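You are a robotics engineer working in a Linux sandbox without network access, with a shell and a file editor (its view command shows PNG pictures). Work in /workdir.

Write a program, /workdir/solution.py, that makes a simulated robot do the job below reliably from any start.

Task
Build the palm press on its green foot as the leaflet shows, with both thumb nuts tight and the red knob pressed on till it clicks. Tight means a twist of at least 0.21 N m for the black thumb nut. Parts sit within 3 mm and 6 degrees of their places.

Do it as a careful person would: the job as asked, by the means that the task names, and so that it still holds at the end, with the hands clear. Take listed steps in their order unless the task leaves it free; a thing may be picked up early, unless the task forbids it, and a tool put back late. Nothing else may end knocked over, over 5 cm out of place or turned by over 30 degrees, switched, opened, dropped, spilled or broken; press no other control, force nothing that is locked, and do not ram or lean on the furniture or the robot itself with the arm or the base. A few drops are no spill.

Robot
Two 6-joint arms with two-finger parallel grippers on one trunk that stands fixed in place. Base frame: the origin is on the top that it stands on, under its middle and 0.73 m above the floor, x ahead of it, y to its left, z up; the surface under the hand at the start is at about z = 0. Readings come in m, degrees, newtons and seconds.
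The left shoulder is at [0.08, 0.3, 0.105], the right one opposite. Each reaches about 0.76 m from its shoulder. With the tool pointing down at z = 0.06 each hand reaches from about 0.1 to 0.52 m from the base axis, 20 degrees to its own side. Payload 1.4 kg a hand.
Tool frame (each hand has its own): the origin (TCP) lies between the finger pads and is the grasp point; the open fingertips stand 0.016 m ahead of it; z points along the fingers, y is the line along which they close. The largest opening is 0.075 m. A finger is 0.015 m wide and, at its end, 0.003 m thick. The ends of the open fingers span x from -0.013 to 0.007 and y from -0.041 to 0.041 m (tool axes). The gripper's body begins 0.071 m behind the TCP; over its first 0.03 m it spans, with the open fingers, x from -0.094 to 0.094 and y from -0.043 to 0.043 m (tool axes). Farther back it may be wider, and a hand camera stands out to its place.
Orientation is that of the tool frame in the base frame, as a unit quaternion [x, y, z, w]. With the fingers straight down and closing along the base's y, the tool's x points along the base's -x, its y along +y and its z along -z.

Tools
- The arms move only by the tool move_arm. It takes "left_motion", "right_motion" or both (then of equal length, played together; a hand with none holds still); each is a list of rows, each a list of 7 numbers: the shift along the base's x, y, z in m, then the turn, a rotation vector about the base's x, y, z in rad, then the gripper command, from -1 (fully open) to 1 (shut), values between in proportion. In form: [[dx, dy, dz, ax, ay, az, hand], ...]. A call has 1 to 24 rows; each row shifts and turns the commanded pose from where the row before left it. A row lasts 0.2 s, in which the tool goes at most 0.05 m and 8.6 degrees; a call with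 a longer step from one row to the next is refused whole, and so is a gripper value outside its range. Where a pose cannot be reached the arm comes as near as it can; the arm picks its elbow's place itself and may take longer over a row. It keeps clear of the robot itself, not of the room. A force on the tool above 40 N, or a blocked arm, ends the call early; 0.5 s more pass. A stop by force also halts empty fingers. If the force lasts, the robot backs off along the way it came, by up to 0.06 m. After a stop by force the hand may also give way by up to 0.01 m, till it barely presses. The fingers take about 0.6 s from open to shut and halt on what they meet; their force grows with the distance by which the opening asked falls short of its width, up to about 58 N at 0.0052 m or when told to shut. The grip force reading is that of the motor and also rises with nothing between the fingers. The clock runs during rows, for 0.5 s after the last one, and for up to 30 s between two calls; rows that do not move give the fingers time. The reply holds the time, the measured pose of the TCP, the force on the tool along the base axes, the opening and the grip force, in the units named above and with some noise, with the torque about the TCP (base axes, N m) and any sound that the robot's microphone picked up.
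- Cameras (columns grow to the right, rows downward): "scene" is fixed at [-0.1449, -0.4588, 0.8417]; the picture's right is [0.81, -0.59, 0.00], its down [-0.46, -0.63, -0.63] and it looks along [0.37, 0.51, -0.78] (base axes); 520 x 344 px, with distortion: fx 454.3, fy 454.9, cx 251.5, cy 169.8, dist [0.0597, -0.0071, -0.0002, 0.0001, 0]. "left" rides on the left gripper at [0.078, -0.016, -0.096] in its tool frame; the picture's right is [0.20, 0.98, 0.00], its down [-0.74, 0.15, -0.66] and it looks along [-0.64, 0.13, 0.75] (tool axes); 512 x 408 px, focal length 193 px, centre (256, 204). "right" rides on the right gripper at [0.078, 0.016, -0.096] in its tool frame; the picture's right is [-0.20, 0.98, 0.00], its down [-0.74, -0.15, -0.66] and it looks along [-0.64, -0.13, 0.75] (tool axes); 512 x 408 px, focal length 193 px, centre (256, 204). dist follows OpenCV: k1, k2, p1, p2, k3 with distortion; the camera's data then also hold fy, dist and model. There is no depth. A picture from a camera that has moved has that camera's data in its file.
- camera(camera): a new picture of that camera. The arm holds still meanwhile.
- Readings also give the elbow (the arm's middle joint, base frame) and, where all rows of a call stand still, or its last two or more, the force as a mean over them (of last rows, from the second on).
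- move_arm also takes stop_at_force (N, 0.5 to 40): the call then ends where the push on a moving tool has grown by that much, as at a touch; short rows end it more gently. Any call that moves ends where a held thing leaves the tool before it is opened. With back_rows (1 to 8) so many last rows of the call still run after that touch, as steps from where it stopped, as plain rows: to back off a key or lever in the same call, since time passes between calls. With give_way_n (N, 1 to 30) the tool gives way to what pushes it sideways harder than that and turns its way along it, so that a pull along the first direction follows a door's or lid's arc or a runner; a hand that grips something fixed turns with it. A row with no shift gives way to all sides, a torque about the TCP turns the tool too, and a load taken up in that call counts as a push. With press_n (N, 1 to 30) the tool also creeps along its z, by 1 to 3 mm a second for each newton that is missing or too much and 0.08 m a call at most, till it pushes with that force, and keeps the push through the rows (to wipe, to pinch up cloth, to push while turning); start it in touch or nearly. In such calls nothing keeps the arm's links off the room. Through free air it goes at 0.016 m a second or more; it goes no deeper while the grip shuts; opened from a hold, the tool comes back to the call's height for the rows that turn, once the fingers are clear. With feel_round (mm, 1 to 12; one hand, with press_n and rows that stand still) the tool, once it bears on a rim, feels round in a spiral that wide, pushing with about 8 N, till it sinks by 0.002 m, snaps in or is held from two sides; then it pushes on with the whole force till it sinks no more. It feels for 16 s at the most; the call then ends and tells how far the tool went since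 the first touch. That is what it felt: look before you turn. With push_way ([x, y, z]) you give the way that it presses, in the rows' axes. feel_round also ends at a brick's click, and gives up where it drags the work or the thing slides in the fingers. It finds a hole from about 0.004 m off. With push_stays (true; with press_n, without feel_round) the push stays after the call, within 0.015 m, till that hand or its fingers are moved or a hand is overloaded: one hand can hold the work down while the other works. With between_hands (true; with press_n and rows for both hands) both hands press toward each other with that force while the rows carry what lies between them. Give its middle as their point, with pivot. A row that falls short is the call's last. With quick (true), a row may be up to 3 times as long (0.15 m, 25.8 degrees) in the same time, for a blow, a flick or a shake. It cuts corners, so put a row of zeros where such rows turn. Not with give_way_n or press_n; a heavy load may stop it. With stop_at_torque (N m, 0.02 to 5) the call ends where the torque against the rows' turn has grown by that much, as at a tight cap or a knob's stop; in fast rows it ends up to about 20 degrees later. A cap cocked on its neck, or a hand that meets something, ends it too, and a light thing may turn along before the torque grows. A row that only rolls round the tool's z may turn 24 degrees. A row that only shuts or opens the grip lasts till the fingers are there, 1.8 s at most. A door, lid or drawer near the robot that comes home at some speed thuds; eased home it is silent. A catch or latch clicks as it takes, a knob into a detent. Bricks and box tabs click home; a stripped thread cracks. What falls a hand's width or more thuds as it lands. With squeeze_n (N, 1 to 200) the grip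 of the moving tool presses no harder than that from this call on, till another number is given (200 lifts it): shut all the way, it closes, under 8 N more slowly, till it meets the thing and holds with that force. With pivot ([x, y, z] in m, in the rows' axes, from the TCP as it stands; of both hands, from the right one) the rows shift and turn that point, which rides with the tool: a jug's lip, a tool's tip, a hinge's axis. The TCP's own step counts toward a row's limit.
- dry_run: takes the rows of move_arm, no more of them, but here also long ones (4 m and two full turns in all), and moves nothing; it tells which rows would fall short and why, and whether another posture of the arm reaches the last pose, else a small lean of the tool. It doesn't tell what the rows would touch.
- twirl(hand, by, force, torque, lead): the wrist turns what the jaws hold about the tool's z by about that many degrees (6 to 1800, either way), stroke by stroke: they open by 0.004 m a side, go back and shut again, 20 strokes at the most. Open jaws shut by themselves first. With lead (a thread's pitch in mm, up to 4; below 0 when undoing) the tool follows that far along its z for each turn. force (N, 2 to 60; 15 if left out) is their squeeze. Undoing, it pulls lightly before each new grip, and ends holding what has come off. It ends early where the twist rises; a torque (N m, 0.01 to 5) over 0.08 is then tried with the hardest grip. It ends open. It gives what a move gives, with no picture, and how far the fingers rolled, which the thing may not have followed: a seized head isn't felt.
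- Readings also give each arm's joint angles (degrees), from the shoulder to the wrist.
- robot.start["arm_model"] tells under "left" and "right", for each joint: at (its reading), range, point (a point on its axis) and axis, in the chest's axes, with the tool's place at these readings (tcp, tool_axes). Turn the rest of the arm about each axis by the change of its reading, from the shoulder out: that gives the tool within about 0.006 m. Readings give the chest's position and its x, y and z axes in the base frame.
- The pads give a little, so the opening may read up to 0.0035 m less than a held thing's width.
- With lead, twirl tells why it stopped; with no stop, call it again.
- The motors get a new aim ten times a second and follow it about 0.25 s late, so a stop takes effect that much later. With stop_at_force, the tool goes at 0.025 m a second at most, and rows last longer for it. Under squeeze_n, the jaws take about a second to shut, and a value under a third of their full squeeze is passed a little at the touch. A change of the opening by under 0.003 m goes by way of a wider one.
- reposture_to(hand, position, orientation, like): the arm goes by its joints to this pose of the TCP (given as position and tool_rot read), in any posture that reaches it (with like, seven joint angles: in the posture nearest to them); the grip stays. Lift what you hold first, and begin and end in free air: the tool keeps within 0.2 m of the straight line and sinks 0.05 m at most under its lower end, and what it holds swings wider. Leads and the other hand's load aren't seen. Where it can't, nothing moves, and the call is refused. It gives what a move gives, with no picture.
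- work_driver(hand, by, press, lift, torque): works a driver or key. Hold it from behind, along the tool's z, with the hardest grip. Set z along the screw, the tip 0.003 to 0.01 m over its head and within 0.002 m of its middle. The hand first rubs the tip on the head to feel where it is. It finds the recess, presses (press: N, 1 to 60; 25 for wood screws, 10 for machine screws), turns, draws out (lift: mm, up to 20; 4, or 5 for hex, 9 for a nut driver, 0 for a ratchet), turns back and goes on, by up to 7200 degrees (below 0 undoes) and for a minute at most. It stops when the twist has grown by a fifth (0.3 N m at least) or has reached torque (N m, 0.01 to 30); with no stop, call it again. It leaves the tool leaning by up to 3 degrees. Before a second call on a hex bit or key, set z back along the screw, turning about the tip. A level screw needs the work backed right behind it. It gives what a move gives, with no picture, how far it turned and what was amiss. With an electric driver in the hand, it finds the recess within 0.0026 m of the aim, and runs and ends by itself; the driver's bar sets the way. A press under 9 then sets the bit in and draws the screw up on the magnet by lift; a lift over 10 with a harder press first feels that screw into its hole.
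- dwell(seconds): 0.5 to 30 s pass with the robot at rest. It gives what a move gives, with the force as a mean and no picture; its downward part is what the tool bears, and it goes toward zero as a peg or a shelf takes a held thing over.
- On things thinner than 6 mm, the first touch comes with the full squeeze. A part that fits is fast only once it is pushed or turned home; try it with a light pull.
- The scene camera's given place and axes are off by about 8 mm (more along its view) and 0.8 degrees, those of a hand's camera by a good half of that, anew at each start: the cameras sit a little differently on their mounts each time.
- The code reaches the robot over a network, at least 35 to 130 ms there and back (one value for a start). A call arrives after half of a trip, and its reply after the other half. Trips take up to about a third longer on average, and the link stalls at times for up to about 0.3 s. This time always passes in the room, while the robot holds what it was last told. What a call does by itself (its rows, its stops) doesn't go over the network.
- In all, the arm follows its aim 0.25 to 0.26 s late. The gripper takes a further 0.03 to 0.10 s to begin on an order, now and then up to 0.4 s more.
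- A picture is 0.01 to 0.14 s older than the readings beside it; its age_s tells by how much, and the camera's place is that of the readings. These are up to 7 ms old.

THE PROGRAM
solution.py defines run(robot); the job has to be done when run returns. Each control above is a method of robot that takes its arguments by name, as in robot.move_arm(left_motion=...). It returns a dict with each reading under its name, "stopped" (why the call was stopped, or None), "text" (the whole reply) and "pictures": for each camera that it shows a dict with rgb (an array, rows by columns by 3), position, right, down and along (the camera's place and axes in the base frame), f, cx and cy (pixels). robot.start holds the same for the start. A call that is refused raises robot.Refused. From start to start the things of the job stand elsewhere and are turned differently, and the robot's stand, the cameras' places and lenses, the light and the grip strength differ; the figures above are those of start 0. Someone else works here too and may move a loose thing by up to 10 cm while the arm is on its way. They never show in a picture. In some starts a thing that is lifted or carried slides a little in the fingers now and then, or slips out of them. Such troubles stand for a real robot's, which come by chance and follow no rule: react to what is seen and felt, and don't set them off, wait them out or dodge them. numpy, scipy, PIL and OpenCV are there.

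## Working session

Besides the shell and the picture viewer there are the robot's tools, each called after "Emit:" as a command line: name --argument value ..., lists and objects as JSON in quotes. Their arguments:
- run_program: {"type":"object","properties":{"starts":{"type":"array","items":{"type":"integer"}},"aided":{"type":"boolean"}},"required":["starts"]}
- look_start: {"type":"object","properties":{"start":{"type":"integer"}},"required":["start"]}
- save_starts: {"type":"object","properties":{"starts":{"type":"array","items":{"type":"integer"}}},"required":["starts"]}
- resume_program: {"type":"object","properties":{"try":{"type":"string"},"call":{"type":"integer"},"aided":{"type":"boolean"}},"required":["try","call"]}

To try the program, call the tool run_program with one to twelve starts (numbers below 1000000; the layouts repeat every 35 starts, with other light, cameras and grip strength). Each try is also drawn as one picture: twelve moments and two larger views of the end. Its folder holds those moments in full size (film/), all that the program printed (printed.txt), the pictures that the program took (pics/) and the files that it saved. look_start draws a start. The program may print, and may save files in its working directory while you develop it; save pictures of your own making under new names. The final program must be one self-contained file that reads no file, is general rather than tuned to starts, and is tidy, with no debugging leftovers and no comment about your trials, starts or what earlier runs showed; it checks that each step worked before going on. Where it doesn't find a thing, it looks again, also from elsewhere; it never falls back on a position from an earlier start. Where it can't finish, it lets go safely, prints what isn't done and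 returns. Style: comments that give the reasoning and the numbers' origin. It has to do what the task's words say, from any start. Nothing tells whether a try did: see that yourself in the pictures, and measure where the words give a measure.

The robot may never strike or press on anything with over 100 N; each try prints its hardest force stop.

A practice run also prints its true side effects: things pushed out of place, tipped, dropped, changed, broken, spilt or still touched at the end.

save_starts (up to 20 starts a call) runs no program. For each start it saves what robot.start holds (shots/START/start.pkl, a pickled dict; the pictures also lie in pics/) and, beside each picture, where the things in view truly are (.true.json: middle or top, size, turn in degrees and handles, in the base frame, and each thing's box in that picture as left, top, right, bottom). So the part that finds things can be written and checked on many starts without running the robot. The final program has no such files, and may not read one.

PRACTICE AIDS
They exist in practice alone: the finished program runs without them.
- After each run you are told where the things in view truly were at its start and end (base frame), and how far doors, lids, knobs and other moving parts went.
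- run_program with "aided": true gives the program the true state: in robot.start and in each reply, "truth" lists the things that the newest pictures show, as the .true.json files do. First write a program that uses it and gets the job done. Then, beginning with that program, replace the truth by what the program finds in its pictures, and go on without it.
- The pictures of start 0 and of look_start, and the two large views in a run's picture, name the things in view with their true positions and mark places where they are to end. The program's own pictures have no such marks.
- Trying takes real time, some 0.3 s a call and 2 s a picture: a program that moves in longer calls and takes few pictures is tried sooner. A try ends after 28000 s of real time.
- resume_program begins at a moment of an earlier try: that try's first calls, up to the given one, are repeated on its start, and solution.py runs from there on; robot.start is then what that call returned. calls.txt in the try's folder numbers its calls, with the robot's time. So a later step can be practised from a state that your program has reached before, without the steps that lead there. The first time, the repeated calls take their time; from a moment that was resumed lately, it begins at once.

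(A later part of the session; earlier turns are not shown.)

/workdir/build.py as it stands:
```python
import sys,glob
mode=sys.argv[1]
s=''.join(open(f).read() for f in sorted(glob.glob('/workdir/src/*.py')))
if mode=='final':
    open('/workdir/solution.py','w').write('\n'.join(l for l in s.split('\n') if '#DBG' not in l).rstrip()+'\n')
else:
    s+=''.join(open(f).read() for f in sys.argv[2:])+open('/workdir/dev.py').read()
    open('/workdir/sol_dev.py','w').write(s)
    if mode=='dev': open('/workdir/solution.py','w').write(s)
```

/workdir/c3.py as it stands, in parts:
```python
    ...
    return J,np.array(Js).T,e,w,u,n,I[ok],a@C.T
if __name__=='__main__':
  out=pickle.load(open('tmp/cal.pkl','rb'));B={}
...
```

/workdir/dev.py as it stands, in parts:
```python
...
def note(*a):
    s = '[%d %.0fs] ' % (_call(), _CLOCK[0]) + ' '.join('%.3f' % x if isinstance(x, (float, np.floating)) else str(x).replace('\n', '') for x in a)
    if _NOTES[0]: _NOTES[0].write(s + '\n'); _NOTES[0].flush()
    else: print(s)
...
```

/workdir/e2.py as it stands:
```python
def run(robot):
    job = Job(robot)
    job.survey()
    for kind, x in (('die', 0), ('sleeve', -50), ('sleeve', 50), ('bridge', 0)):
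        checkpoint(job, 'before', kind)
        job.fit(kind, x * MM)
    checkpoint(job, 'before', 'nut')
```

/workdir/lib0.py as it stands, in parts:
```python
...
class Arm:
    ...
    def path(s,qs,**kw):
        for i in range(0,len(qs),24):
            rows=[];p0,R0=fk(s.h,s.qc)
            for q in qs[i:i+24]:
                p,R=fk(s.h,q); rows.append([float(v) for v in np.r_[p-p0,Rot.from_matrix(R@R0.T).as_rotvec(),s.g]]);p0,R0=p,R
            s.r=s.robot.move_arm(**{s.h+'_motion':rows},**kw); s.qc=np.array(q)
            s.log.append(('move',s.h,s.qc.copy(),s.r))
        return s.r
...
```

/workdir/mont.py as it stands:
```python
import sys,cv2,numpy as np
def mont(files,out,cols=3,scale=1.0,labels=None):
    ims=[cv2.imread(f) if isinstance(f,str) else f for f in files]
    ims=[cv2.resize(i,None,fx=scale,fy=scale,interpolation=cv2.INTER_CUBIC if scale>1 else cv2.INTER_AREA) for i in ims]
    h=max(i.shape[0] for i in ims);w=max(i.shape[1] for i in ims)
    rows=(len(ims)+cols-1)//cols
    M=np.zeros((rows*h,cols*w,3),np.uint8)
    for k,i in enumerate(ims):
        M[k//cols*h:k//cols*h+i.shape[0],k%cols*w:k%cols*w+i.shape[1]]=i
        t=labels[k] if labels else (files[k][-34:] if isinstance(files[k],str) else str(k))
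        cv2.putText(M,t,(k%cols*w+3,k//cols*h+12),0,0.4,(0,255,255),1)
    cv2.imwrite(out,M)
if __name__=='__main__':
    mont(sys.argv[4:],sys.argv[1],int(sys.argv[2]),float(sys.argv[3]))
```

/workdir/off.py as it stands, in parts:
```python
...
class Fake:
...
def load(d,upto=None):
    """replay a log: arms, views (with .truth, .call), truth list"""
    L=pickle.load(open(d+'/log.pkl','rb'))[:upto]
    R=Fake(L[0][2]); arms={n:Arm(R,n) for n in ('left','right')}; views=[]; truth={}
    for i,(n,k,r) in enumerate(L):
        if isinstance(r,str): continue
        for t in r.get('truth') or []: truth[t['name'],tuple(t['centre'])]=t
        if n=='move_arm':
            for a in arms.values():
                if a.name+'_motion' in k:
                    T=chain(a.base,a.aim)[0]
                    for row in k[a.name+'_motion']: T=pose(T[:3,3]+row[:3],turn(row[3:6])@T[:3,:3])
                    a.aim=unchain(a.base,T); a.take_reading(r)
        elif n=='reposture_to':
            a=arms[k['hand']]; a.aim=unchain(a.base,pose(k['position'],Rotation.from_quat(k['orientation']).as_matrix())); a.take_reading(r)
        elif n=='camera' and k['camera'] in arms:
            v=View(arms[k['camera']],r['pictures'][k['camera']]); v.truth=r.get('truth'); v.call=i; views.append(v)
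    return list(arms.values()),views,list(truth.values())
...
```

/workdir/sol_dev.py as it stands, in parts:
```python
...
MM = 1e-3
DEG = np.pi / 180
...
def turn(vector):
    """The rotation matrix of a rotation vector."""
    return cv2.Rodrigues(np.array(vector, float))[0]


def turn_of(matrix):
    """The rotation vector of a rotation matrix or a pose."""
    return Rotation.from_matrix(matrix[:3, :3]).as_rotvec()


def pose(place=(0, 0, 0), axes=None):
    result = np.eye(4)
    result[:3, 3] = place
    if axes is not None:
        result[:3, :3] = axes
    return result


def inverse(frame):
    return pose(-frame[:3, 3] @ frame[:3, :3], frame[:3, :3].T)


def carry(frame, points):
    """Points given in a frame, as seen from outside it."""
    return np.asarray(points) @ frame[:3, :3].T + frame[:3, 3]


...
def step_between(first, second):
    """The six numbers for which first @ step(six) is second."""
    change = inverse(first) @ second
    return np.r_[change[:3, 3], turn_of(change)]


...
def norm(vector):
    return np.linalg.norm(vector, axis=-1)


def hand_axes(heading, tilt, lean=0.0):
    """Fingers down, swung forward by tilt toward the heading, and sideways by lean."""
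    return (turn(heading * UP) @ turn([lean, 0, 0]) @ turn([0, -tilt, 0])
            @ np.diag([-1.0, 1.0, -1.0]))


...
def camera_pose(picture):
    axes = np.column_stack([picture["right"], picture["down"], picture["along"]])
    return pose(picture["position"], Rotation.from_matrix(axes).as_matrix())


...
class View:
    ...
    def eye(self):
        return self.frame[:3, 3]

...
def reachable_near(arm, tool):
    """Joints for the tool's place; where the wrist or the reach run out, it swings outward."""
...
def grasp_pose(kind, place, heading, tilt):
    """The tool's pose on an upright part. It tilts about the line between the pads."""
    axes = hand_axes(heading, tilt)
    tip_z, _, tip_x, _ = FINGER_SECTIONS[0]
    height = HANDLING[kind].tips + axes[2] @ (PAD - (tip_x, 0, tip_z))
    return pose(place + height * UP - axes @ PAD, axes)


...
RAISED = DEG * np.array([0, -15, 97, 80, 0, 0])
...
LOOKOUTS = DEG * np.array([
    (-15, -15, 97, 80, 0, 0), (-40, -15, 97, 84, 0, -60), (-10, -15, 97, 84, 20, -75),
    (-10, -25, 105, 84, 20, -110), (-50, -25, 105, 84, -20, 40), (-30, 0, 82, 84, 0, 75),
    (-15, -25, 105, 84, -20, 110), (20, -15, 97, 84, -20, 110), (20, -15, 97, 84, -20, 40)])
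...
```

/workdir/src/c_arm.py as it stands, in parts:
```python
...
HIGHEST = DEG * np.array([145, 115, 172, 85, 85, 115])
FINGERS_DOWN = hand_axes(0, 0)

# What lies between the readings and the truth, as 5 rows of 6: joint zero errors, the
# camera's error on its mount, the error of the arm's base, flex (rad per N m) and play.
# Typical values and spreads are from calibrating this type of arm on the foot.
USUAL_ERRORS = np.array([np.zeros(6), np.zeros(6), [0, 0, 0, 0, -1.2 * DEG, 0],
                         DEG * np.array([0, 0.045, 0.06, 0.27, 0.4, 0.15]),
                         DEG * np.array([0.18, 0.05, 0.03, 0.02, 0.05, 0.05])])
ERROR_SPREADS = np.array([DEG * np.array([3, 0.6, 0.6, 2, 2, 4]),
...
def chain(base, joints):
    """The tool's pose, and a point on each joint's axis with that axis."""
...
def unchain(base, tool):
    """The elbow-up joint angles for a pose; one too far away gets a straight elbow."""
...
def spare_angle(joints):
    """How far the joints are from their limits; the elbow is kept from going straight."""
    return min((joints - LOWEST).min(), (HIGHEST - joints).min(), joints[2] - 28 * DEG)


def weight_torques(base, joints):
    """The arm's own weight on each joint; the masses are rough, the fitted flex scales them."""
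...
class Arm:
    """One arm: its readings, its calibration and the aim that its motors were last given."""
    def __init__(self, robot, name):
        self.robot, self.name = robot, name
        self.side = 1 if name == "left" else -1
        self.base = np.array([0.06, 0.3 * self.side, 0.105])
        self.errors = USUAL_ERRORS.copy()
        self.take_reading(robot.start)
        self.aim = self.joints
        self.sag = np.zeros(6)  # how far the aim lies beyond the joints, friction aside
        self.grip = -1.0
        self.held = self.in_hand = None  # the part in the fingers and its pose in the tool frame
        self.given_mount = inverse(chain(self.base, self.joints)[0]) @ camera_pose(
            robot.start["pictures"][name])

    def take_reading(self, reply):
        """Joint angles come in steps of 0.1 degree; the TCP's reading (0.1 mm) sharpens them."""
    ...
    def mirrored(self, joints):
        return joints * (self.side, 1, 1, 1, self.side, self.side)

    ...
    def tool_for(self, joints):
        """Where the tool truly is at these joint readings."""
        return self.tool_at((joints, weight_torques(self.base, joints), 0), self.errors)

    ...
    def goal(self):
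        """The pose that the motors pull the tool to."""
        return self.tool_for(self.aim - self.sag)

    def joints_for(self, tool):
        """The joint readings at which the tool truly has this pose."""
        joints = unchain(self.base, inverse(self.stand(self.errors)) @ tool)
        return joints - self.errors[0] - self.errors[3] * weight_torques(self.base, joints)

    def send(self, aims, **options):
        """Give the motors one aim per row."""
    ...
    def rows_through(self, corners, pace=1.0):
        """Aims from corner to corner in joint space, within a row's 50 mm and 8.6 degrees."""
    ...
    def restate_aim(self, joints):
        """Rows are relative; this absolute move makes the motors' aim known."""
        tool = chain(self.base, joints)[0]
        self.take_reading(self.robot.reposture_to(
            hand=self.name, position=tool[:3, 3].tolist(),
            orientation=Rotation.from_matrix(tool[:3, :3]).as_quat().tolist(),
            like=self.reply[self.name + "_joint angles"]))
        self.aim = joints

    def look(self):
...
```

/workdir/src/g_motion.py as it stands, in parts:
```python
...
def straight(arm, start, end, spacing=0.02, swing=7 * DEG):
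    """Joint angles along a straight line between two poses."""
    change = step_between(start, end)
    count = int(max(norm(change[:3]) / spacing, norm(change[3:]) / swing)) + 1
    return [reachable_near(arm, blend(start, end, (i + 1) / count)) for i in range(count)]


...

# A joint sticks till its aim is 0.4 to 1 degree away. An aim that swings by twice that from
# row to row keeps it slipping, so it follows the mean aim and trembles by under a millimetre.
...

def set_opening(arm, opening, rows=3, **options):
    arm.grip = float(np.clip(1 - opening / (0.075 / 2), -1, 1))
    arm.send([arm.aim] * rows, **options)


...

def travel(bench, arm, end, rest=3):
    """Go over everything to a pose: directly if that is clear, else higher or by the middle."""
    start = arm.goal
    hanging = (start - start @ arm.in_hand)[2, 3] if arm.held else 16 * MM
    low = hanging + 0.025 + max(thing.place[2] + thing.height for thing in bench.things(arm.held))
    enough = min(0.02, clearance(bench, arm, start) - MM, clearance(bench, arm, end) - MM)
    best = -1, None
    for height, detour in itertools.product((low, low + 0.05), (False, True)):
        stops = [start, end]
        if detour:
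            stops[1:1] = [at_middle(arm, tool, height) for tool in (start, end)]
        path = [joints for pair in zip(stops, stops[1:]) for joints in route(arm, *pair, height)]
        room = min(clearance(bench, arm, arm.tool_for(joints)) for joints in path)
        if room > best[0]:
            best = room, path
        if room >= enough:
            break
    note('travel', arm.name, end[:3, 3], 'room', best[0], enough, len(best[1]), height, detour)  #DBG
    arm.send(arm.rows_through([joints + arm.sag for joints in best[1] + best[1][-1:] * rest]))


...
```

View /workdir/tmp/m.png

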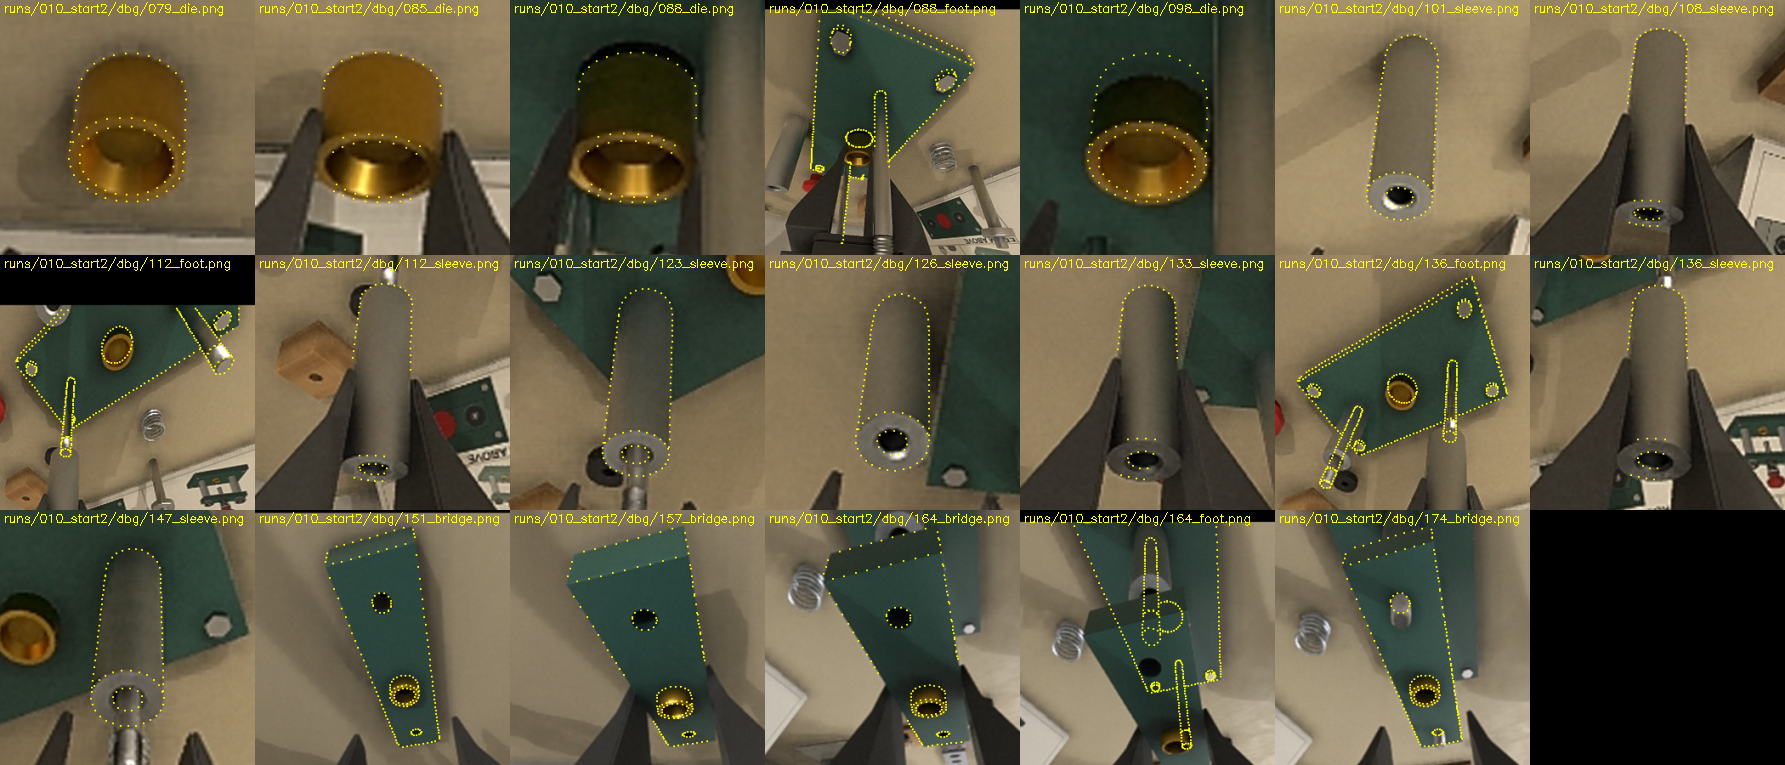

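```bash
cd /workdir && cat > e3.py <<'E'
def run(robot):
    rng = np.random.default_rng(int(abs(robot.start['left_position'][2]) * 1e5))
    arms = [Arm(robot, n) for n in ('left', 'right')]
    for arm in arms:
        arm.send(arm.rows_through([arm.joints + DEG * np.array([0, -10, 0, 3, 0, 0]), RAISED]))
        arm.restate_aim(arm.mirrored(LOOKOUTS[0]))
    def rows(arm, aims):
        tools = [chain(arm.base, a)[0] for a in [arm.aim] + aims]
        return np.array([np.r_[b[:3, 3] - a[:3, 3], turn_of(b @ inverse(a)), 0] for a, b in zip(tools, tools[1:])])
    for block in range(8):
        for arm in arms:
            r = rng.uniform(0.2, 0.35); b = rng.uniform(-25, -5) * DEG * arm.side
            arm.q0 = reachable_near(arm, pose(arm.base * (1, 1, 0) + (r * np.cos(b), r * np.sin(b), 0.15), hand_axes(b + rng.uniform(-1, 1), rng.uniform(5, 20) * DEG)))
            arm.q0[3] = min(arm.q0[3], 82 * DEG)
            arm.send(arm.rows_through([arm.q0] * 3))
        for trial in range(13):
            n = int(rng.choice([1, 2, 4, 8, 12, 18])); per = int(rng.choice([1, 1, 2])); out = {}
            for arm in arms:
                while True:
                    A = DEG * np.array([0.9, 1.8, 2.0, 1.5, 1.1, 1.1]) * rng.uniform(0.6, 1.9, 6) * rng.choice([-1, 1], 6) / per ** 0.5 * (0.5 if n < 3 else 1)
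                    q = arm.q0 + rng.uniform(-0.5, 0.5, 6) * DEG; end = rng.uniform(0.2, 0.6, 6)
                    aims = [q + (-1) ** (i // per) * A * (1 - (1 - end) * i / max(n - 1, 1)) for i in range(n)] + [q] * (n > 1)
                    R = rows(arm, aims)
                    if norm(R[:, :3]).max() < 0.049 and norm(R[:, 3:6]).max() < 8.5 * DEG: break
                out[arm.name + '_motion'] = R.tolist(); arm.aim = aims[-1]
            robot.move_arm(**out)
    print(robot.dry_run(left_motion=[[0, 0, 0.01, 0, 0, 0, 0], [0.5, 0, 0, 0, 0, 0, 0]]))
E
python3 build.py dev e3.py
```

```text
(no output)
```

Emit:
run_program --starts '[2,7]' --aided true

```text
start 2: the program ran to its end; ended at 275 s after 125 calls; force stops 0; side effects: none; picture: runs/011_start2/film.png
truly, at the start (base frame, m): brass nest die middle [0.446, 0.204, 0.01], turned 62.0 degrees; spacer sleeve middle [0.216, 0.094, 0.038], turned 55.0 degrees; spacer sleeve middle [0.394, 0.349, 0.038], turned -110.0 degrees; green press bridge middle [0.254, -0.248, 0.012], turned 114.0 degrees; return spring middle [0.378, 0.112, 0.008], turned 163.0 degrees; steel ram middle [0.451, 0.093, 0.051], turned -101.0 degrees; black thumb nut middle [0.354, -0.022, 0.008], turned -138.0 degrees; black thumb nut middle [0.231, 0.364, 0.008], turned -104.0 degrees; red palm knob middle [0.244, -0.033, 0.016], turned -18.0 degrees; big plunger middle [0.387, 0.433, 0.016], turned -60.0 degrees; big plunger middle [0.349, 0.433, 0.016], turned -130.0 degrees; big plunger middle [0.311, 0.433, 0.016], turned 160.0 degrees; return spring coils middle [0.378, 0.112, 0.023], slid to 0.0 (shut 0.0, open 0.014); spring and plunger holder middle [0.33, 0.455, 0.006], turned -90.0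 degrees; short steel spring coils middle [0.387, 0.477, 0.016], slid to 0.0 (shut 0.0, open 0.007); big plunger middle [0.273, 0.433, 0.016], turned 90.0 degrees
truly, at the end (base frame, m): brass nest die middle [0.446, 0.204, 0.01], turned 62.0 degrees; spacer sleeve middle [0.216, 0.094, 0.038], turned 55.0 degrees; spacer sleeve middle [0.394, 0.349, 0.038], turned -110.0 degrees; green press bridge middle [0.254, -0.248, 0.012], turned 114.0 degrees; return spring middle [0.378, 0.112, 0.008], turned 163.0 degrees; steel ram middle [0.451, 0.093, 0.051], turned -101.0 degrees; black thumb nut middle [0.354, -0.022, 0.008], turned -138.0 degrees; black thumb nut middle [0.231, 0.364, 0.008], turned -104.0 degrees; red palm knob middle [0.244, -0.033, 0.016], turned -18.0 degrees; return spring coils middle [0.378, 0.112, 0.023], slid to 0.0 (shut 0.0, open 0.014); big plunger middle [0.349, 0.433, 0.016], turned -130.0 degrees; big plunger middle [0.387, 0.433, 0.016], turned -60.0 degrees; ram holder middle [0.38, -0.105, 0.019], turned -90.0 degrees; big plunger middle [0.311, 0.433, 0.016], turned 160.0 degrees; big plunger middle [0.273, 0.433, 0.016], turned 90.0 degrees; spring and plunger holder middle [0.33, 0.455, 0.006], turned -90.0 degrees
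truly, parts that move: return spring coils slides from 0 (shut) to 14 (open) mm: 0 at the start, 0 to 0 on the way, 0 at the end; short steel spring coils slides from 0 (shut) to 7 (open) mm: 0 at the start, 0 to 0 on the way, 0 at the end
short': 'row 2 (row 2: joint 4 at its end (1 is at the shoulder); short by 0.352 m and 0.0 degrees; no clear posture reaches the last pose from here)', 'truth': [{'name': 'brass nest die', 'centre': [0.446, 0.204, 0.01], 'size': [0.026, 0.026, 0.02], 'yaw': 62.0, 'tilt': 0, 'foot_top_z': [0.0, 0.02]}, {'name': 'spacer sleeve', 'centre': [0.216, 0.094, 0.038], 'size': [0.022, 0.022, 0.075], 'yaw': 55.0, 'tilt': 0, 'foot_top_z': [0.0, 0.075]}, {'name': 'spacer sleeve', 'centre': [0.394, 0.349, 0.038], 'size': [0.022, 0.022, 0.075], 'yaw': -110.0, 'tilt': 0, 'foot_top_z': [0.0, 0.075]}, {'name': 'green press bridge', 'centre': [0.254, -0.248, 0.012], 'size': [0.136, 0.036, 0.024], 'yaw': 114.0, 'tilt': 0, 'foot_top_z': [0.0, 0.024]}, {'name': 'return spring', 'centre': [0.378, 0.112, 0.008], 'size': [0.024, 0.023, 0.015], 'yaw': 163.0, 'tilt': 0, 'foot_top_z': [0.0, 0.015]}, {'name': 'steel ram', 'centre': [0.451, 0.093, 0.051], 'size': [0.028, 0.028, 0.101], 'yaw': -101.0, 'tilt': 0, 'foot_top_z': [0.0, 0.101]}, {'name': 'black thumb nut', 'centre': [0.354, -0.022, 0.008], 'size': [0.03, 0.03, 0.015], 'yaw': -138.0, 'tilt': 0, 'foot_top_z': [0.0, 0.015]}, {'name': 'black thumb nut', 'centre': [0.231, 0.364, 0.008], 'size': [0.03, 0.03, 0.015], 'yaw': -104.0, 'tilt': 0, 'foot_top_z': [0.0, 0.015]}, {'name': 'red palm knob', 'centre': [0.244, -0.033, 0.016], 'size': [0.042, 0.042, 0.032], 'yaw': -18.0, 'tilt': 0, 'foot_top_z': [0.0, 0.032]}, {'name': 'return spring coils', 'centre': [0.378, 0.112, 0.023], 'moves': 'slides', 'axis': [0.0,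 0.0, -1.0], 'now': 0.0, 'shut_open': [0.0, 0.014]}, {'name': 'big plunger', 'centre': [0.349, 0.433, 0.016], 'size': [0.018, 0.018, 0.019], 'yaw': -130.0, 'tilt': 0, 'foot_top_z': [0.006, 0.025]}, {'name': 'big plunger', 'centre': [0.387, 0.433, 0.016], 'size': [0.018, 0.018, 0.019], 'yaw': -60.0, 'tilt': 0, 'foot_top_z': [0.006, 0.025]}, {'name': 'ram holder', 'centre': [0.38, -0.105, 0.019], 'size': [0.054, 0.06, 0.038], 'yaw': -90.0, 'tilt': 0, 'foot_top_z': [0.0, 0.038]}, {'name': 'big plunger', 'centre': [0.311, 0.433, 0.016], 'size': [0.018, 0.018, 0.019], 'yaw': 160.0, 'tilt': 0, 'foot_top_z': [0.006, 0.025]}, {'name': 'big plunger', 'centre': [0.273, 0.433, 0.016], 'size': [0.018, 0.018, 0.019], 'yaw': 90.0, 'tilt': 0, 'foot_top_z': [0.006, 0.025]}, {'name': 'spring and plunger holder', 'centre': [0.33, 0.455, 0.006], 'size': [0.084, 0.156, 0.011], 'yaw': -90.0, 'tilt': 0, 'foot_top_z': [0.0, 0.011]}], 'pictures': {}}

start 7: the program ran to its end; ended at 277 s after 125 calls; force stops 0; side effects: none; picture: runs/011_start7/film.png
truly, at the start (base frame, m): brass nest die middle [0.284, -0.155, 0.01], turned -115.0 degrees; spacer sleeve middle [0.301, 0.087, 0.038], turned -129.0 degrees; spacer sleeve middle [0.21, 0.139, 0.038], turned -89.0 degrees; green press bridge middle [0.372, -0.359, 0.012], turned 178.0 degrees; return spring middle [0.37, -0.07, 0.008], turned -101.0 degrees; steel ram middle [0.382, -0.124, 0.051], turned -131.0 degrees; black thumb nut middle [0.178, -0.025, 0.008], turned -109.0 degrees; black thumb nut middle [0.388, 0.17, 0.008], turned 143.0 degrees; red palm knob middle [0.136, -0.186, 0.016], turned 68.0 degrees; big plunger middle [0.387, 0.283, 0.016], turned -60.0 degrees; short steel spring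 coils middle [0.387, 0.327, 0.016], slid to 0.0 (shut 0.0, open 0.007); ram holder middle [0.38, -0.255, 0.019], turned -90.0 degrees; big plunger middle [0.349, 0.283, 0.016], turned -130.0 degrees; short steel spring middle [0.387, 0.327, 0.009], turned 90.0 degrees; short steel spring coils middle [0.349, 0.327, 0.016], slid to 0.0 (shut 0.0, open 0.007); short steel spring middle [0.349, 0.327, 0.009], turned 90.0 degrees
truly, at the end (base frame, m): brass nest die middle [0.284, -0.155, 0.01], turned -115.0 degrees; spacer sleeve middle [0.301, 0.087, 0.038], turned -129.0 degrees; spacer sleeve middle [0.21, 0.139, 0.038], turned -89.0 degrees; green press bridge middle [0.372, -0.359, 0.012], turned 178.0 degrees; return spring middle [0.37, -0.07, 0.008], turned -101.0 degrees; steel ram middle [0.382, -0.124, 0.051], turned -131.0 degrees; black thumb nut middle [0.178, -0.025, 0.008], turned -109.0 degrees; black thumb nut middle [0.388, 0.17, 0.008], turned 143.0 degrees; red palm knob middle [0.136, -0.186, 0.016], turned 68.0 degrees; ram holder middle [0.38, -0.255, 0.019], turned -90.0 degrees; big plunger middle [0.311, 0.283, 0.016], turned 160.0 degrees; big plunger middle [0.349, 0.283, 0.016], turned -130.0 degrees; short steel spring coils middle [0.311, 0.327, 0.016], slid to 0.0 (shut 0.0, open 0.007); spring and plunger holder middle [0.33, 0.305, 0.006], turned -90.0 degrees; short steel spring middle [0.311, 0.327, 0.009], turned 90.0 degrees; short steel spring coils middle [0.349, 0.327, 0.016], slid to 0.0 (shut 0.0, open 0.007)
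truly, parts that move: short steel spring coils slides from 0 (shut) to 7 (open) mm: 0 at the start, 0 to 0 on the way, 0 at the end; return spring coils slides from 0 (shut) to 14 (open) mm: 0 at the start, 0 to 0 on the way, 0 at the end
 joint 4 at its end (1 is at the shoulder); short by 0.281 m and 0.0 degrees; no clear posture reaches the last pose from here)', 'truth': [{'name': 'brass nest die', 'centre': [0.284, -0.155, 0.01], 'size': [0.026, 0.026, 0.02], 'yaw': -115.0, 'tilt': 0, 'foot_top_z': [0.0, 0.02]}, {'name': 'spacer sleeve', 'centre': [0.301, 0.087, 0.038], 'size': [0.022, 0.022, 0.075], 'yaw': -129.0, 'tilt': 0, 'foot_top_z': [0.0, 0.075]}, {'name': 'spacer sleeve', 'centre': [0.21, 0.139, 0.038], 'size': [0.022, 0.022, 0.075], 'yaw': -89.0, 'tilt': 0, 'foot_top_z': [0.0, 0.075]}, {'name': 'green press bridge', 'centre': [0.372, -0.359, 0.012], 'size': [0.136, 0.036, 0.024], 'yaw': 178.0, 'tilt': 0, 'foot_top_z': [0.0, 0.024]}, {'name': 'return spring', 'centre': [0.37, -0.07, 0.008], 'size': [0.024, 0.023, 0.015], 'yaw': -101.0, 'tilt': 0, 'foot_top_z': [0.0, 0.015]}, {'name': 'steel ram', 'centre': [0.382, -0.124, 0.051], 'size': [0.028, 0.028, 0.101], 'yaw': -131.0, 'tilt': 0, 'foot_top_z': [0.0, 0.101]}, {'name': 'black thumb nut', 'centre': [0.178, -0.025, 0.008], 'size': [0.03, 0.03, 0.015], 'yaw': -109.0, 'tilt': 0, 'foot_top_z': [0.0, 0.015]}, {'name': 'black thumb nut', 'centre': [0.388, 0.17, 0.008], 'size': [0.03, 0.03, 0.015], 'yaw': 143.0, 'tilt': 0, 'foot_top_z': [0.0, 0.015]}, {'name': 'red palm knob', 'centre': [0.136, -0.186, 0.016], 'size': [0.042, 0.042, 0.032], 'yaw': 68.0, 'tilt': 0, 'foot_top_z': [0.0, 0.032]}, {'name': 'ram holder', 'centre': [0.38, -0.255, 0.019], 'size': [0.054, 0.06, 0.038], 'yaw': -90.0, 'tilt': 0, 'foot_top_z':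 [0.0, 0.038]}, {'name': 'big plunger', 'centre': [0.311, 0.283, 0.016], 'size': [0.018, 0.018, 0.019], 'yaw': 160.0, 'tilt': 0, 'foot_top_z': [0.006, 0.025]}, {'name': 'big plunger', 'centre': [0.349, 0.283, 0.016], 'size': [0.018, 0.018, 0.019], 'yaw': -130.0, 'tilt': 0, 'foot_top_z': [0.006, 0.025]}, {'name': 'short steel spring coils', 'centre': [0.311, 0.327, 0.016], 'moves': 'slides', 'axis': [0.0, 0.0, -1.0], 'now': 0.0, 'shut_open': [0.0, 0.007]}, {'name': 'spring and plunger holder', 'centre': [0.33, 0.305, 0.006], 'size': [0.084, 0.156, 0.011], 'yaw': -90.0, 'tilt': 0, 'foot_top_z': [0.0, 0.011]}, {'name': 'short steel spring', 'centre': [0.311, 0.327, 0.009], 'size': [0.01, 0.01, 0.007], 'yaw': 90.0, 'tilt': 0, 'foot_top_z': [0.006, 0.013]}, {'name': 'short steel spring coils', 'centre': [0.349, 0.327, 0.016], 'moves': 'slides', 'axis': [0.0, 0.0, -1.0], 'now': 0.0, 'shut_open': [0.0, 0.007]}], 'pictures': {}}
```

```bash
cd /workdir && export OMP_NUM_THREADS=1 OPENBLAS_NUM_THREADS=1 && cat > fr.py <<'E'
from off import *
from scipy.optimize import least_squares
np.set_printoptions(precision=2)
def calls(d):
    L=pickle.load(open(d+'/log.pkl','rb')); R=Fake(L[0][2]); out=[]
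    for ai,nm in enumerate(('left','right')):
        a=Arm(R,nm); t=0
        for n,k,r in L:
            if n=='move_arm' and nm+'_motion' in k:
                T=chain(a.base,a.aim)[0]; Q=[a.aim]; q0=a.joints
                for row in k[nm+'_motion']: T=pose(T[:3,3]+row[:3],turn(row[3:6])@T[:3,:3]); Q.append(unchain(a.base,T))
                a.aim=Q[-1]; a.take_reading(r)
                if len(k)==2: out.append((ai,np.array(Q)/DEG,q0/DEG,a.joints/DEG,weight_torques(a.base,a.joints),r['clock']-t))
            elif n=='reposture_to' and k['hand']==nm:
                a.aim=unchain(a.base,pose(k['position'],Rotation.from_quat(k['orientation']).as_matrix())); a.take_reading(r)
            elif 'clock' in r: a.take_reading(r)
            t=r.get('clock',t)
    return out,L
dt=0.01
def aimseq(Qs,n=20):
    # Qs list of (k+1,6); right-aligned in time; returns (T,N,6)
    A=[]
    for Q in Qs:
        Q=np.vstack([Q[:1]]*(n+1-len(Q))+[Q]); H=np.stack([(Q[:-1]+Q[1:])/2,Q[1:]],1).reshape(-1,6)
        A.append(np.repeat(np.vstack([H]+[H[-1:]]*5),10,0))
    return np.stack(A,1)
def sim(A,q0,P,bias,load,trace=False):
    tf,tau,m,f0,f1,st=P
    f=f0+f1*abs(load); q=q0.copy()+0*f; v=0*q; a=A[0]+0*q; tr=[]
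    for x in A:
        a=a+(x-a)*(1-np.exp(-dt/tf)); u=a-q-bias+m*v/dt
        ff=f*(1+st*np.exp(-(v/1.0)**2))
        v=np.sign(u)*np.maximum(abs(u)-ff,0)/(m/dt+tau+dt); q=q+v*dt
        if trace: tr.append(q)
    return np.array(tr) if trace else q
if __name__=='__main__':
  for d in sys.argv[1:]:
    C,L=calls(d); print([k for k in L[-1][2] if k!='truth'],np.percentile([c[5]-0.2*(len(c[1])-1) for c in C],[5,50,95]))
    A=aimseq([c[1] for c in C]); q0,q1,ld=(np.array([c[i] for c in C]) for i in (2,3,4)); ai=np.array([c[0] for c in C])
    x0=np.array([[.08]*6,[.1]*6,[.004,.004,.003,.002,.001,.001],[.5,.5,.8,.7,.4,.35],[0,.03,.03,0,0,0],[.3]*6]+[[0]*6]*5,float)
    sc=np.array([.05,.05,.003,.3,.05,.3,.3,.3,.1,.1,.2])[:,None]
    def res(X):  # X (K,11,6)
        X=X[:,:,None,:]; P=[np.maximum(X[:,i],1e-4) for i in range(6)]; s=ai[:,None]
        P[3]=P[3]+X[:,10]*(s-.5)
        bias=np.where(s==0,X[:,6]+X[:,8]*(ld-ld.mean(0)),X[:,7]+X[:,9]*(ld-ld.mean(0)))
        return sim(A,q0,P,bias,ld)-q1
    x=x0.copy()
    for it in range(14):
        X=np.array([x]+[x+0.15*sc*np.eye(11)[i][:,None] for i in range(11)]); r=res(X)
        for j in range(6):
            J=((r[1:,:,j]-r[0,:,j])/0.15).T; w=1/(1+(r[0,:,j]/0.1)**2)/0.1**2
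            x[:,j]-=0.7*sc[:,0]*np.linalg.solve(J.T@(J*w[:,None])+3*np.eye(11),J.T@(w*r[0,:,j])+(x[:,j]-x0[:,j])/sc[:,0])
        x[:6]=np.maximum(x[:6],1e-4)
    np.set_printoptions(precision=3)
    for n,v in zip('tf tau m f0 f1 st bL bR gL gR df'.split(),x): print(n,v)
    print('rms',r[0].std(0),'raw',(q1-A[-1]).std(0),'load',ld.mean(0)); pickle.dump(x,open('tmp/fr%s.pkl'%d[-1],'wb'))
E
python3 fr.py runs/011_start2 > tmp/o1 & python3 fr.py runs/011_start7 > tmp/o2; wait; cat tmp/o1 tmp/o2
```

```text
['stopped', 'text', 'left hand would fall short', 'pictures'] [0.5 0.6 0.7]
tf [0.101 0.071 0.085 0.075 0.108 0.075]
tau [0.121 0.073 0.09  0.123 0.145 0.125]
m [0.003 0.007 0.007 0.004 0.    0.001]
f0 [0.374 0.493 0.734 0.605 0.669 0.584]
f1 [0.    0.092 0.016 0.016 0.    0.   ]
st [0.    0.048 0.173 0.097 0.    0.   ]
bL [-0.135 -0.265  0.067 -0.162  0.051  0.15 ]
bR [ 0.126 -0.107 -0.214  0.002 -0.016 -0.062]
gL [ 0.    -0.012  0.002  0.027 -0.036 -0.   ]
gR [ 0.    -0.018  0.003  0.023 -0.081 -0.   ]
df [ 0.021 -0.092  0.005  0.056 -0.162 -0.101]
rms [0.154 0.158 0.192 0.16  0.097 0.165] raw [0.241 0.379 0.413 0.322 0.291 0.303] load [ 0.     4.746  5.335  0.238 -0.001  0.   ]
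['stopped', 'text', 'left hand would fall short', 'pictures'] [0.5 0.6 0.7]
tf [0.096 0.095 0.081 0.067 0.08  0.1  ]
tau [0.148 0.101 0.107 0.14  0.158 0.14 ]
m [0.004 0.008 0.004 0.003 0.    0.   ]
f0 [0.41  0.343 0.636 0.737 0.795 0.602]
f1 [0.    0.086 0.034 0.004 0.002 0.   ]
st [0.    0.103 0.173 0.065 0.    0.   ]
bL [-0.089 -0.275  0.09  -0.077  0.053  0.07 ]
bR [-0.07  -0.202 -0.084 -0.018  0.093  0.01 ]
gL [ 0.    -0.022  0.018  0.057 -0.018  0.   ]
gR [ 0.     0.014  0.015 -0.09  -0.033 -0.   ]
df [ 0.026  0.117  0.049 -0.17   0.033  0.146]
rms [0.136 0.152 0.215 0.124 0.105 0.119] raw [0.173 0.348 0.376 0.287 0.285 0.283] load [ 0.     5.459  5.369  0.27  -0.001 -0.   ]
```

```bash
cd /workdir && export OMP_NUM_THREADS=1 OPENBLAS_NUM_THREADS=1 && cat > fr2.py <<'E'
from fr import *
np.set_printoptions(precision=3)
R=[];N=[];E=[];G=[];D=[];QQ=[]
for s in '27':
    C,L=calls('runs/011_start'+s); x=pickle.load(open('tmp/fr%s.pkl'%s,'rb'))
    A=aimseq([c[1] for c in C]); q0,q1,ld=(np.array([c[i] for c in C]) for i in (2,3,4)); ai=np.array([c[0] for c in C])[:,None]
    P=list(x[:6]); P[3]=P[3]+x[10]*(ai-.5); bias=np.where(ai==0,x[6],x[7]); p=sim(A,q0,P,bias,ld); R.append(p-q1)
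    N+=[len(c[1])-1 for c in C]; E.append(A[-1]-bias-q1)
    p2=sim(A,q0+0.3,P,bias,ld);p3=sim(A,q0-0.3,P,bias,ld)
    G.append((abs(p2-p3)<0.05)&(abs(A[-1]-bias-p)<0.05)); D.append(abs(q1-q0)); QQ.append(q1)
R,E,G,D,QQ=map(np.vstack,(R,E,G,D,QQ));N=np.array(N)
for n in sorted(set(N)): print(n,(N==n).sum(),R[N==n].std(0))
print('steps moved',[round(R[(N==1)&(D[:,j]>0.1),j].std(),3) for j in range(6)])
print('dithered',G.sum(0),[round(E[G[:,j]&(N>8),j].std(),3) for j in range(6)])
# within-block
Rb=R.reshape(-1,13,6); print('block means',Rb.mean(1).std(0),'within',(Rb-Rb.mean(1,keepdims=True)).std((0,1)))
print(np.corrcoef(R.T).round(2))
for j in range(6):
  o=[]
  for k in range(4):
    sl=slice(104*k,104*k+104); ps=np.exp(np.linspace(np.log(0.3),np.log(60),6000))
    a=abs((np.exp(2j*np.pi*QQ[sl,j]/ps[:,None])*R[sl,j]).mean(1))*2; o.append((round(ps[a.argmax()],2),round(a.max(),2)))
  print(j,np.array(o).ravel())
E
python3 fr2.py
```

```text
1 58 [0.152 0.143 0.25  0.166 0.118 0.163]
3 82 [0.132 0.137 0.154 0.14  0.094 0.111]
5 74 [0.158 0.19  0.202 0.147 0.1   0.127]
9 48 [0.12  0.174 0.227 0.135 0.099 0.16 ]
13 80 [0.148 0.143 0.179 0.136 0.089 0.169]
19 74 [0.141 0.142 0.203 0.134 0.107 0.132]
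steps moved [np.float64(0.175), np.float64(0.173), np.float64(0.279), np.float64(0.191), np.float64(0.151), np.float64(0.193)]
dithered [128 100 119 134  35 101] [np.float64(0.146), np.float64(0.15), np.float64(0.209), np.float64(0.147), np.float64(0.119), np.float64(0.148)]
block means [0.071 0.058 0.082 0.069 0.041 0.074] within [0.126 0.144 0.186 0.125 0.093 0.123]
[[ 1.    0.08 -0.1   0.02 -0.23 -0.51]
 [ 0.08  1.   -0.4   0.08  0.05 -0.02]
 [-0.1  -0.4   1.   -0.37  0.03  0.05]
 [ 0.02  0.08 -0.37  1.    0.03  0.03]
 [-0.23  0.05  0.03  0.03  1.    0.13]
 [-0.51 -0.02  0.05  0.03  0.13  1.  ]]
0 [0.46 0.12 2.04 0.09 1.08 0.06 3.05 0.1 ]
1 [3.99 0.08 0.37 0.08 3.05 0.09 0.43 0.06]
2 [1.91 0.11 1.04 0.09 6.48 0.12 3.22 0.14]
3 [2.17 0.1  1.78 0.08 2.65 0.05 0.79 0.06]
4 [ 2.05  0.05 47.23  0.06  0.34  0.05  4.5   0.06]
5 [60.    0.18 14.51  0.07  1.91  0.07  3.11  0.09]
```

```bash
cd /workdir && export OMP_NUM_THREADS=1 OPENBLAS_NUM_THREADS=1; cat > t5.py <<'E'
from off import *
np.set_printoptions(precision=2)
L=pickle.load(open('runs/010_start2/log.pkl','rb')); R=Fake(L[0][2]); a=Arm(R,'left'); D=[]
for i,(n,k,r) in enumerate(L):
    if n=='move_arm':
        q0=a.joints; a.take_reading(r)
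        if 'left_motion' in k and abs(np.array(k['left_motion'])[:,:6]).max()<1e-9: print(i,'still',(a.joints-q0)/DEG)
    if n=='camera' and k['camera']=='left':
        p=r['pictures']['left']; q=unchain(a.base,camera_pose(p)@inverse(a.given_mount)); D.append(np.r_[i,(q-a.joints)/DEG])
print(np.array(D)[::3])
E
python3 t5.py
```

```text
5 still [-0.    0.01  0.01 -0.    0.   -0.  ]
44 still [-0.   -0.    0.01  0.01 -0.    0.  ]
77 still [ 0.01  0.01 -0.1  -0.01  0.01 -0.  ]
83 still [0. 0. 0. 0. 0. 0.]
96 still [ 0.06  0.01  0.   -0.01 -0.02  0.  ]
99 still [-0.   -0.   -0.01 -0.01 -0.   -0.  ]
106 still [ 0.01 -0.    0.    0.   -0.09 -0.  ]
121 still [ 0.08 -0.01 -0.    0.01 -0.01  0.  ]
124 still [ 0.05 -0.01 -0.01  0.   -0.02  0.01]
131 still [-0.11  0.   -0.   -0.    0.09  0.  ]
145 still [-0.07  0.   -0.   -0.01  0.02 -0.11]
[[  6.     0.    -0.05   0.12  -0.06   0.02  -0.01]
 [ 12.     0.38   0.07  -0.16  -0.04  -0.24  -0.29]
 [ 18.     0.02   0.25  -0.28   0.19   0.06   0.07]
 [ 45.     0.47   0.12  -0.05   0.18  -0.38  -0.37]
 [ 51.     0.39  -0.29   0.     0.03  -0.36  -0.27]
 [ 58.    -0.13   0.03  -0.01   0.08   0.17   0.2 ]
 [ 88.     0.18  -0.09   0.14  -0.    -0.13  -0.17]
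 [101.    -0.03  -0.03   0.07  -0.07   0.06   0.02]
 [120.     0.13  -0.14   0.18  -0.11  -0.06  -0.03]
 [133.     0.19  -0.16   0.15  -0.03  -0.14  -0.1 ]
 [147.     0.14  -0.11   0.14  -0.05  -0.1   -0.1 ]]
```

```bash
cd /workdir && export OMP_NUM_THREADS=1 OPENBLAS_NUM_THREADS=1 && cat > t5.py <<'E'
from off import *
np.set_printoptions(precision=2)
L=pickle.load(open('runs/010_start2/log.pkl','rb')); R=Fake(L[0][2]); a=Arm(R,'left'); D=[]
for i,(n,k,r) in enumerate(L):
    if n=='move_arm' or i==0:
        a.take_reading(r); j=r['left_joint angles']; raw=DEG*np.array([-j[0],j[1],j[3],j[4],j[5]-90,j[6]]); T=pose(r['left_position'],Rotation.from_quat(r['left_tool_rot']).as_matrix())
    if i==0 or n=='camera' and k['camera']=='left':
        p=r['pictures']['left']; S=[MM]*3+[DEG]*3
        D.append(np.r_[i,step_between(chain(a.base,a.joints)[0],camera_pose(p)@inverse(a.given_mount))/S,step_between(chain(a.base,raw)[0],T)/S])
print(np.array(D)[::4]); print(p['position'],p['right'])
E
python3 t5.py
```

```text
[[  0.     0.     0.    -0.    -0.     0.    -0.    -0.23   0.01   0.09  -0.    -0.02  -0.02]
 [ 12.     0.85   0.09   0.04  -0.05  -0.13  -0.1   -0.17   0.2   -0.13  -0.06   0.03   0.02]
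 [ 20.     0.73  -0.67   0.17  -0.08  -0.13  -0.03   0.19   0.08   0.19   0.02   0.05   0.06]
 [ 49.     0.71  -0.23   0.34   0.06  -0.16  -0.05  -0.02  -0.12  -0.2    0.05   0.06  -0.03]
 [ 58.     0.23   0.16   0.06  -0.1   -0.06  -0.08  -0.4   -0.29   0.33   0.06  -0.08  -0.01]
 [ 95.     0.97   0.1   -0.22   0.01  -0.09  -0.14   0.28   0.36   0.13   0.01   0.01  -0.04]
 [112.     0.26   0.45  -0.08  -0.01  -0.02  -0.08  -0.18   0.17   0.02   0.02   0.03  -0.04]
 [133.     0.76   0.01  -0.13   0.05  -0.12  -0.08  -0.14  -0.25   0.5    0.19  -0.02   0.07]]
[0.19 0.2  0.21] [ 0.43  0.9  -0.04]
```

```bash
cd /workdir && export OMP_NUM_THREADS=1 OPENBLAS_NUM_THREADS=1 && python3 - <<'E'
s=open('src/g_motion.py').read()
a=s.index('# A joint sticks'); b=s.index('def set_opening')
s=s[:a]+'''def drive(arm, path, rest=0, free=True, **options):
    """Take the joints along a path, each aim lying ahead by what its friction holds back.

    In free air, what is still missing at the end trims that allowance for the next move.
    """
    passed, sides, aims = arm.joints, np.zeros(6), []
    for joints in path + path[-1:] * rest:
        moving = abs(joints - passed) > 0.04 * DEG
        sides = np.where(moving, np.sign(joints - passed), sides)
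        passed = np.where(moving, joints, passed)
        aims.append(joints + arm.lead(joints, sides))
    arm.target = path[-1]
    arm.send(arm.rows_through(aims), **options)
    if free:
        missing = np.clip(arm.target - arm.joints, -0.5 * DEG, 0.5 * DEG)
        arm.trims += 0.7 * missing * [sides > 0, sides < 0]


def glide(arm, tool, speed=0.05, **options):
    """Go straight to a pose, at a speed in m/s."""
    drive(arm, straight(arm, arm.tool_for(arm.joints), tool, 0.2 * speed, 3 * DEG), **options)


def point_slopes(arm, point):
    """How a point of the tool frame shifts with each joint's turn."""
    tool, points, ways = chain(arm.base, arm.joints + arm.errors[0])
    return np.cross(ways, carry(tool, point) - points).T


def home_in(arm, point, place, within):
    """Nudge a point of the tool frame to a place, by the shoulder and the two light wrist joints."""
    for count in range(10):
        miss = place - carry(arm.tool, point)
        if norm(miss * (1, 1, 0.5)) < within:
            break
        change = np.zeros(6)
        change[[1, 3, 4]] = np.linalg.solve(point_slopes(arm, point)[:, [1, 3, 4]], miss)
        drive(arm, [arm.joints + change])
        note('  nudge', miss / MM, change[[1, 3, 4]] / DEG, (arm.target - arm.joints) / DEG)  #DBG
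    note('homed', count, miss / MM)  #DBG


'''+s[b:]
s=s.replace("    arm.send(arm.rows_through([joints + arm.sag for joints in best[1] + best[1][-1:] * rest]))","    drive(arm, best[1], rest, free=rest > 0)").replace("rest=3):","rest=2):")
open('src/g_motion.py','w').write(s)
s=open('src/c_arm.py').read()
s=s.replace('''        self.aim = self.joints
        self.sag = np.zeros(6)  # how far the aim lies beyond the joints, friction aside
''','''        self.aim = self.target = self.joints  # what the motors are told, and what is meant
        self.trims = np.zeros((2, 6))  # learnt additions to the lead, for turning either way
''')
s=s.replace('''        """The pose that the motors pull the tool to."""
        return self.tool_for(self.aim - self.sag)
''','''        """The pose that the tool is meant to have."""
        return self.tool_for(self.target)

    def lead(self, joints, sides):
        """How far beyond the joints the aim has to lie to turn them these ways (1, 0 or -1)."""
        friction = FRICTION + FRICTION_PER_LOAD * abs(weight_torques(self.base, joints))
        return sides * friction + (self.trims * [1 + sides, 1 - sides]).mean(0)
''')
s=s.replace('''FINGERS_DOWN = hand_axes(0, 0)
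''','''FINGERS_DOWN = hand_axes(0, 0)

# A joint is a spring (N m per rad) toward its aim and sticks till that is some tenths of a
# degree away. These values were fitted to the readings after small steps.
STIFFNESS = np.array([80, 80, 80, 10, 10, 10])
FRICTION = DEG * np.array([0.39, 0.45, 0.82, 0.68, 0.73, 0.6])
FRICTION_PER_LOAD = DEG * np.array([0, 0.09, 0, 0, 0, 0])
''')
s=s.replace("                self.aim = self.joints\n","                self.aim = self.target = self.joints\n").replace("        self.aim = joints\n","        self.aim = self.target = joints\n")
open('src/c_arm.py','w').write(s)
E
python3 build.py x e2.py; cat > t4.py <<'E'
from off import *
L=pickle.load(open('runs/008_start6/log.pkl','rb')); a=Arm(Fake(L[0][2]),'left')
for e4 in (-3,0,3):
 a.errors[0,3]=e4*DEG
 for x,y in ((.28,0.0),(.28,0.06),(.23,0.01),(.23,0.21)):
  o=[]
  for tilt in (0,5,10,15,20):
    b=np.arctan2(y-.3,x-.06); hs=np.arange(-150,151,5)
    ok=[min(spare_angle(a.joints_for(grasp_pose('nut',np.array([x,y,z]),b+h*DEG,tilt*DEG))) for z in (.109,.127))>0 for h in hs]
    o.append('%d:%s'%(tilt,''.join('#' if k else '.' for k in ok[::3])))
  print(e4,x,y,*o)
E
python3 t4.py
```

```text
-3 0.28 0.0 0:..................... 5:..................... 10:......#########...... 15:......#########...... 20:.....###########.....
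-3 0.28 0.06 0:..###...........###.. 5:.....###########..... 10:.....###########..... 15:.....###########..... 20:.....###########.....
-3 0.23 0.01 0:..##.............##.. 5:.....###########..... 10:.....###########..... 15:.....###########..... 20:.....###########.....
-3 0.23 0.21 0:......#########...... 5:.....###########..... 10:.....###########..... 15:.....###########..... 20:.....###########.....
0 0.28 0.0 0:..##.............##.. 5:......##########..... 10:.....###########..... 15:.....###########..... 20:.....###########.....
0 0.28 0.06 0:..#################.. 5:...###############... 10:....#############.... 15:....#############.... 20:....#############....
0 0.23 0.01 0:..######.....######.. 5:...###############... 10:....#############.... 15:....#############.... 20:.....############....
0 0.23 0.21 0:..#################.. 5:...###############... 10:....#############.... 15:....#############.... 20:.....###########.....
3 0.28 0.0 0:..#####.......#####.. 5:...###############... 10:....#############.... 15:....#############.... 20:.....############....
3 0.28 0.06 0:..#################.. 5:...###############... 10:...###############... 15:...###############... 20:....#############....
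3 0.23 0.01 0:..#################.. 5:...###############... 10:...###############... 15:....#############.... 20:....#############....
3 0.23 0.21 0:..#################.. 5:..#################.. 10:...###############... 15:....#############.... 20:....#############....
```

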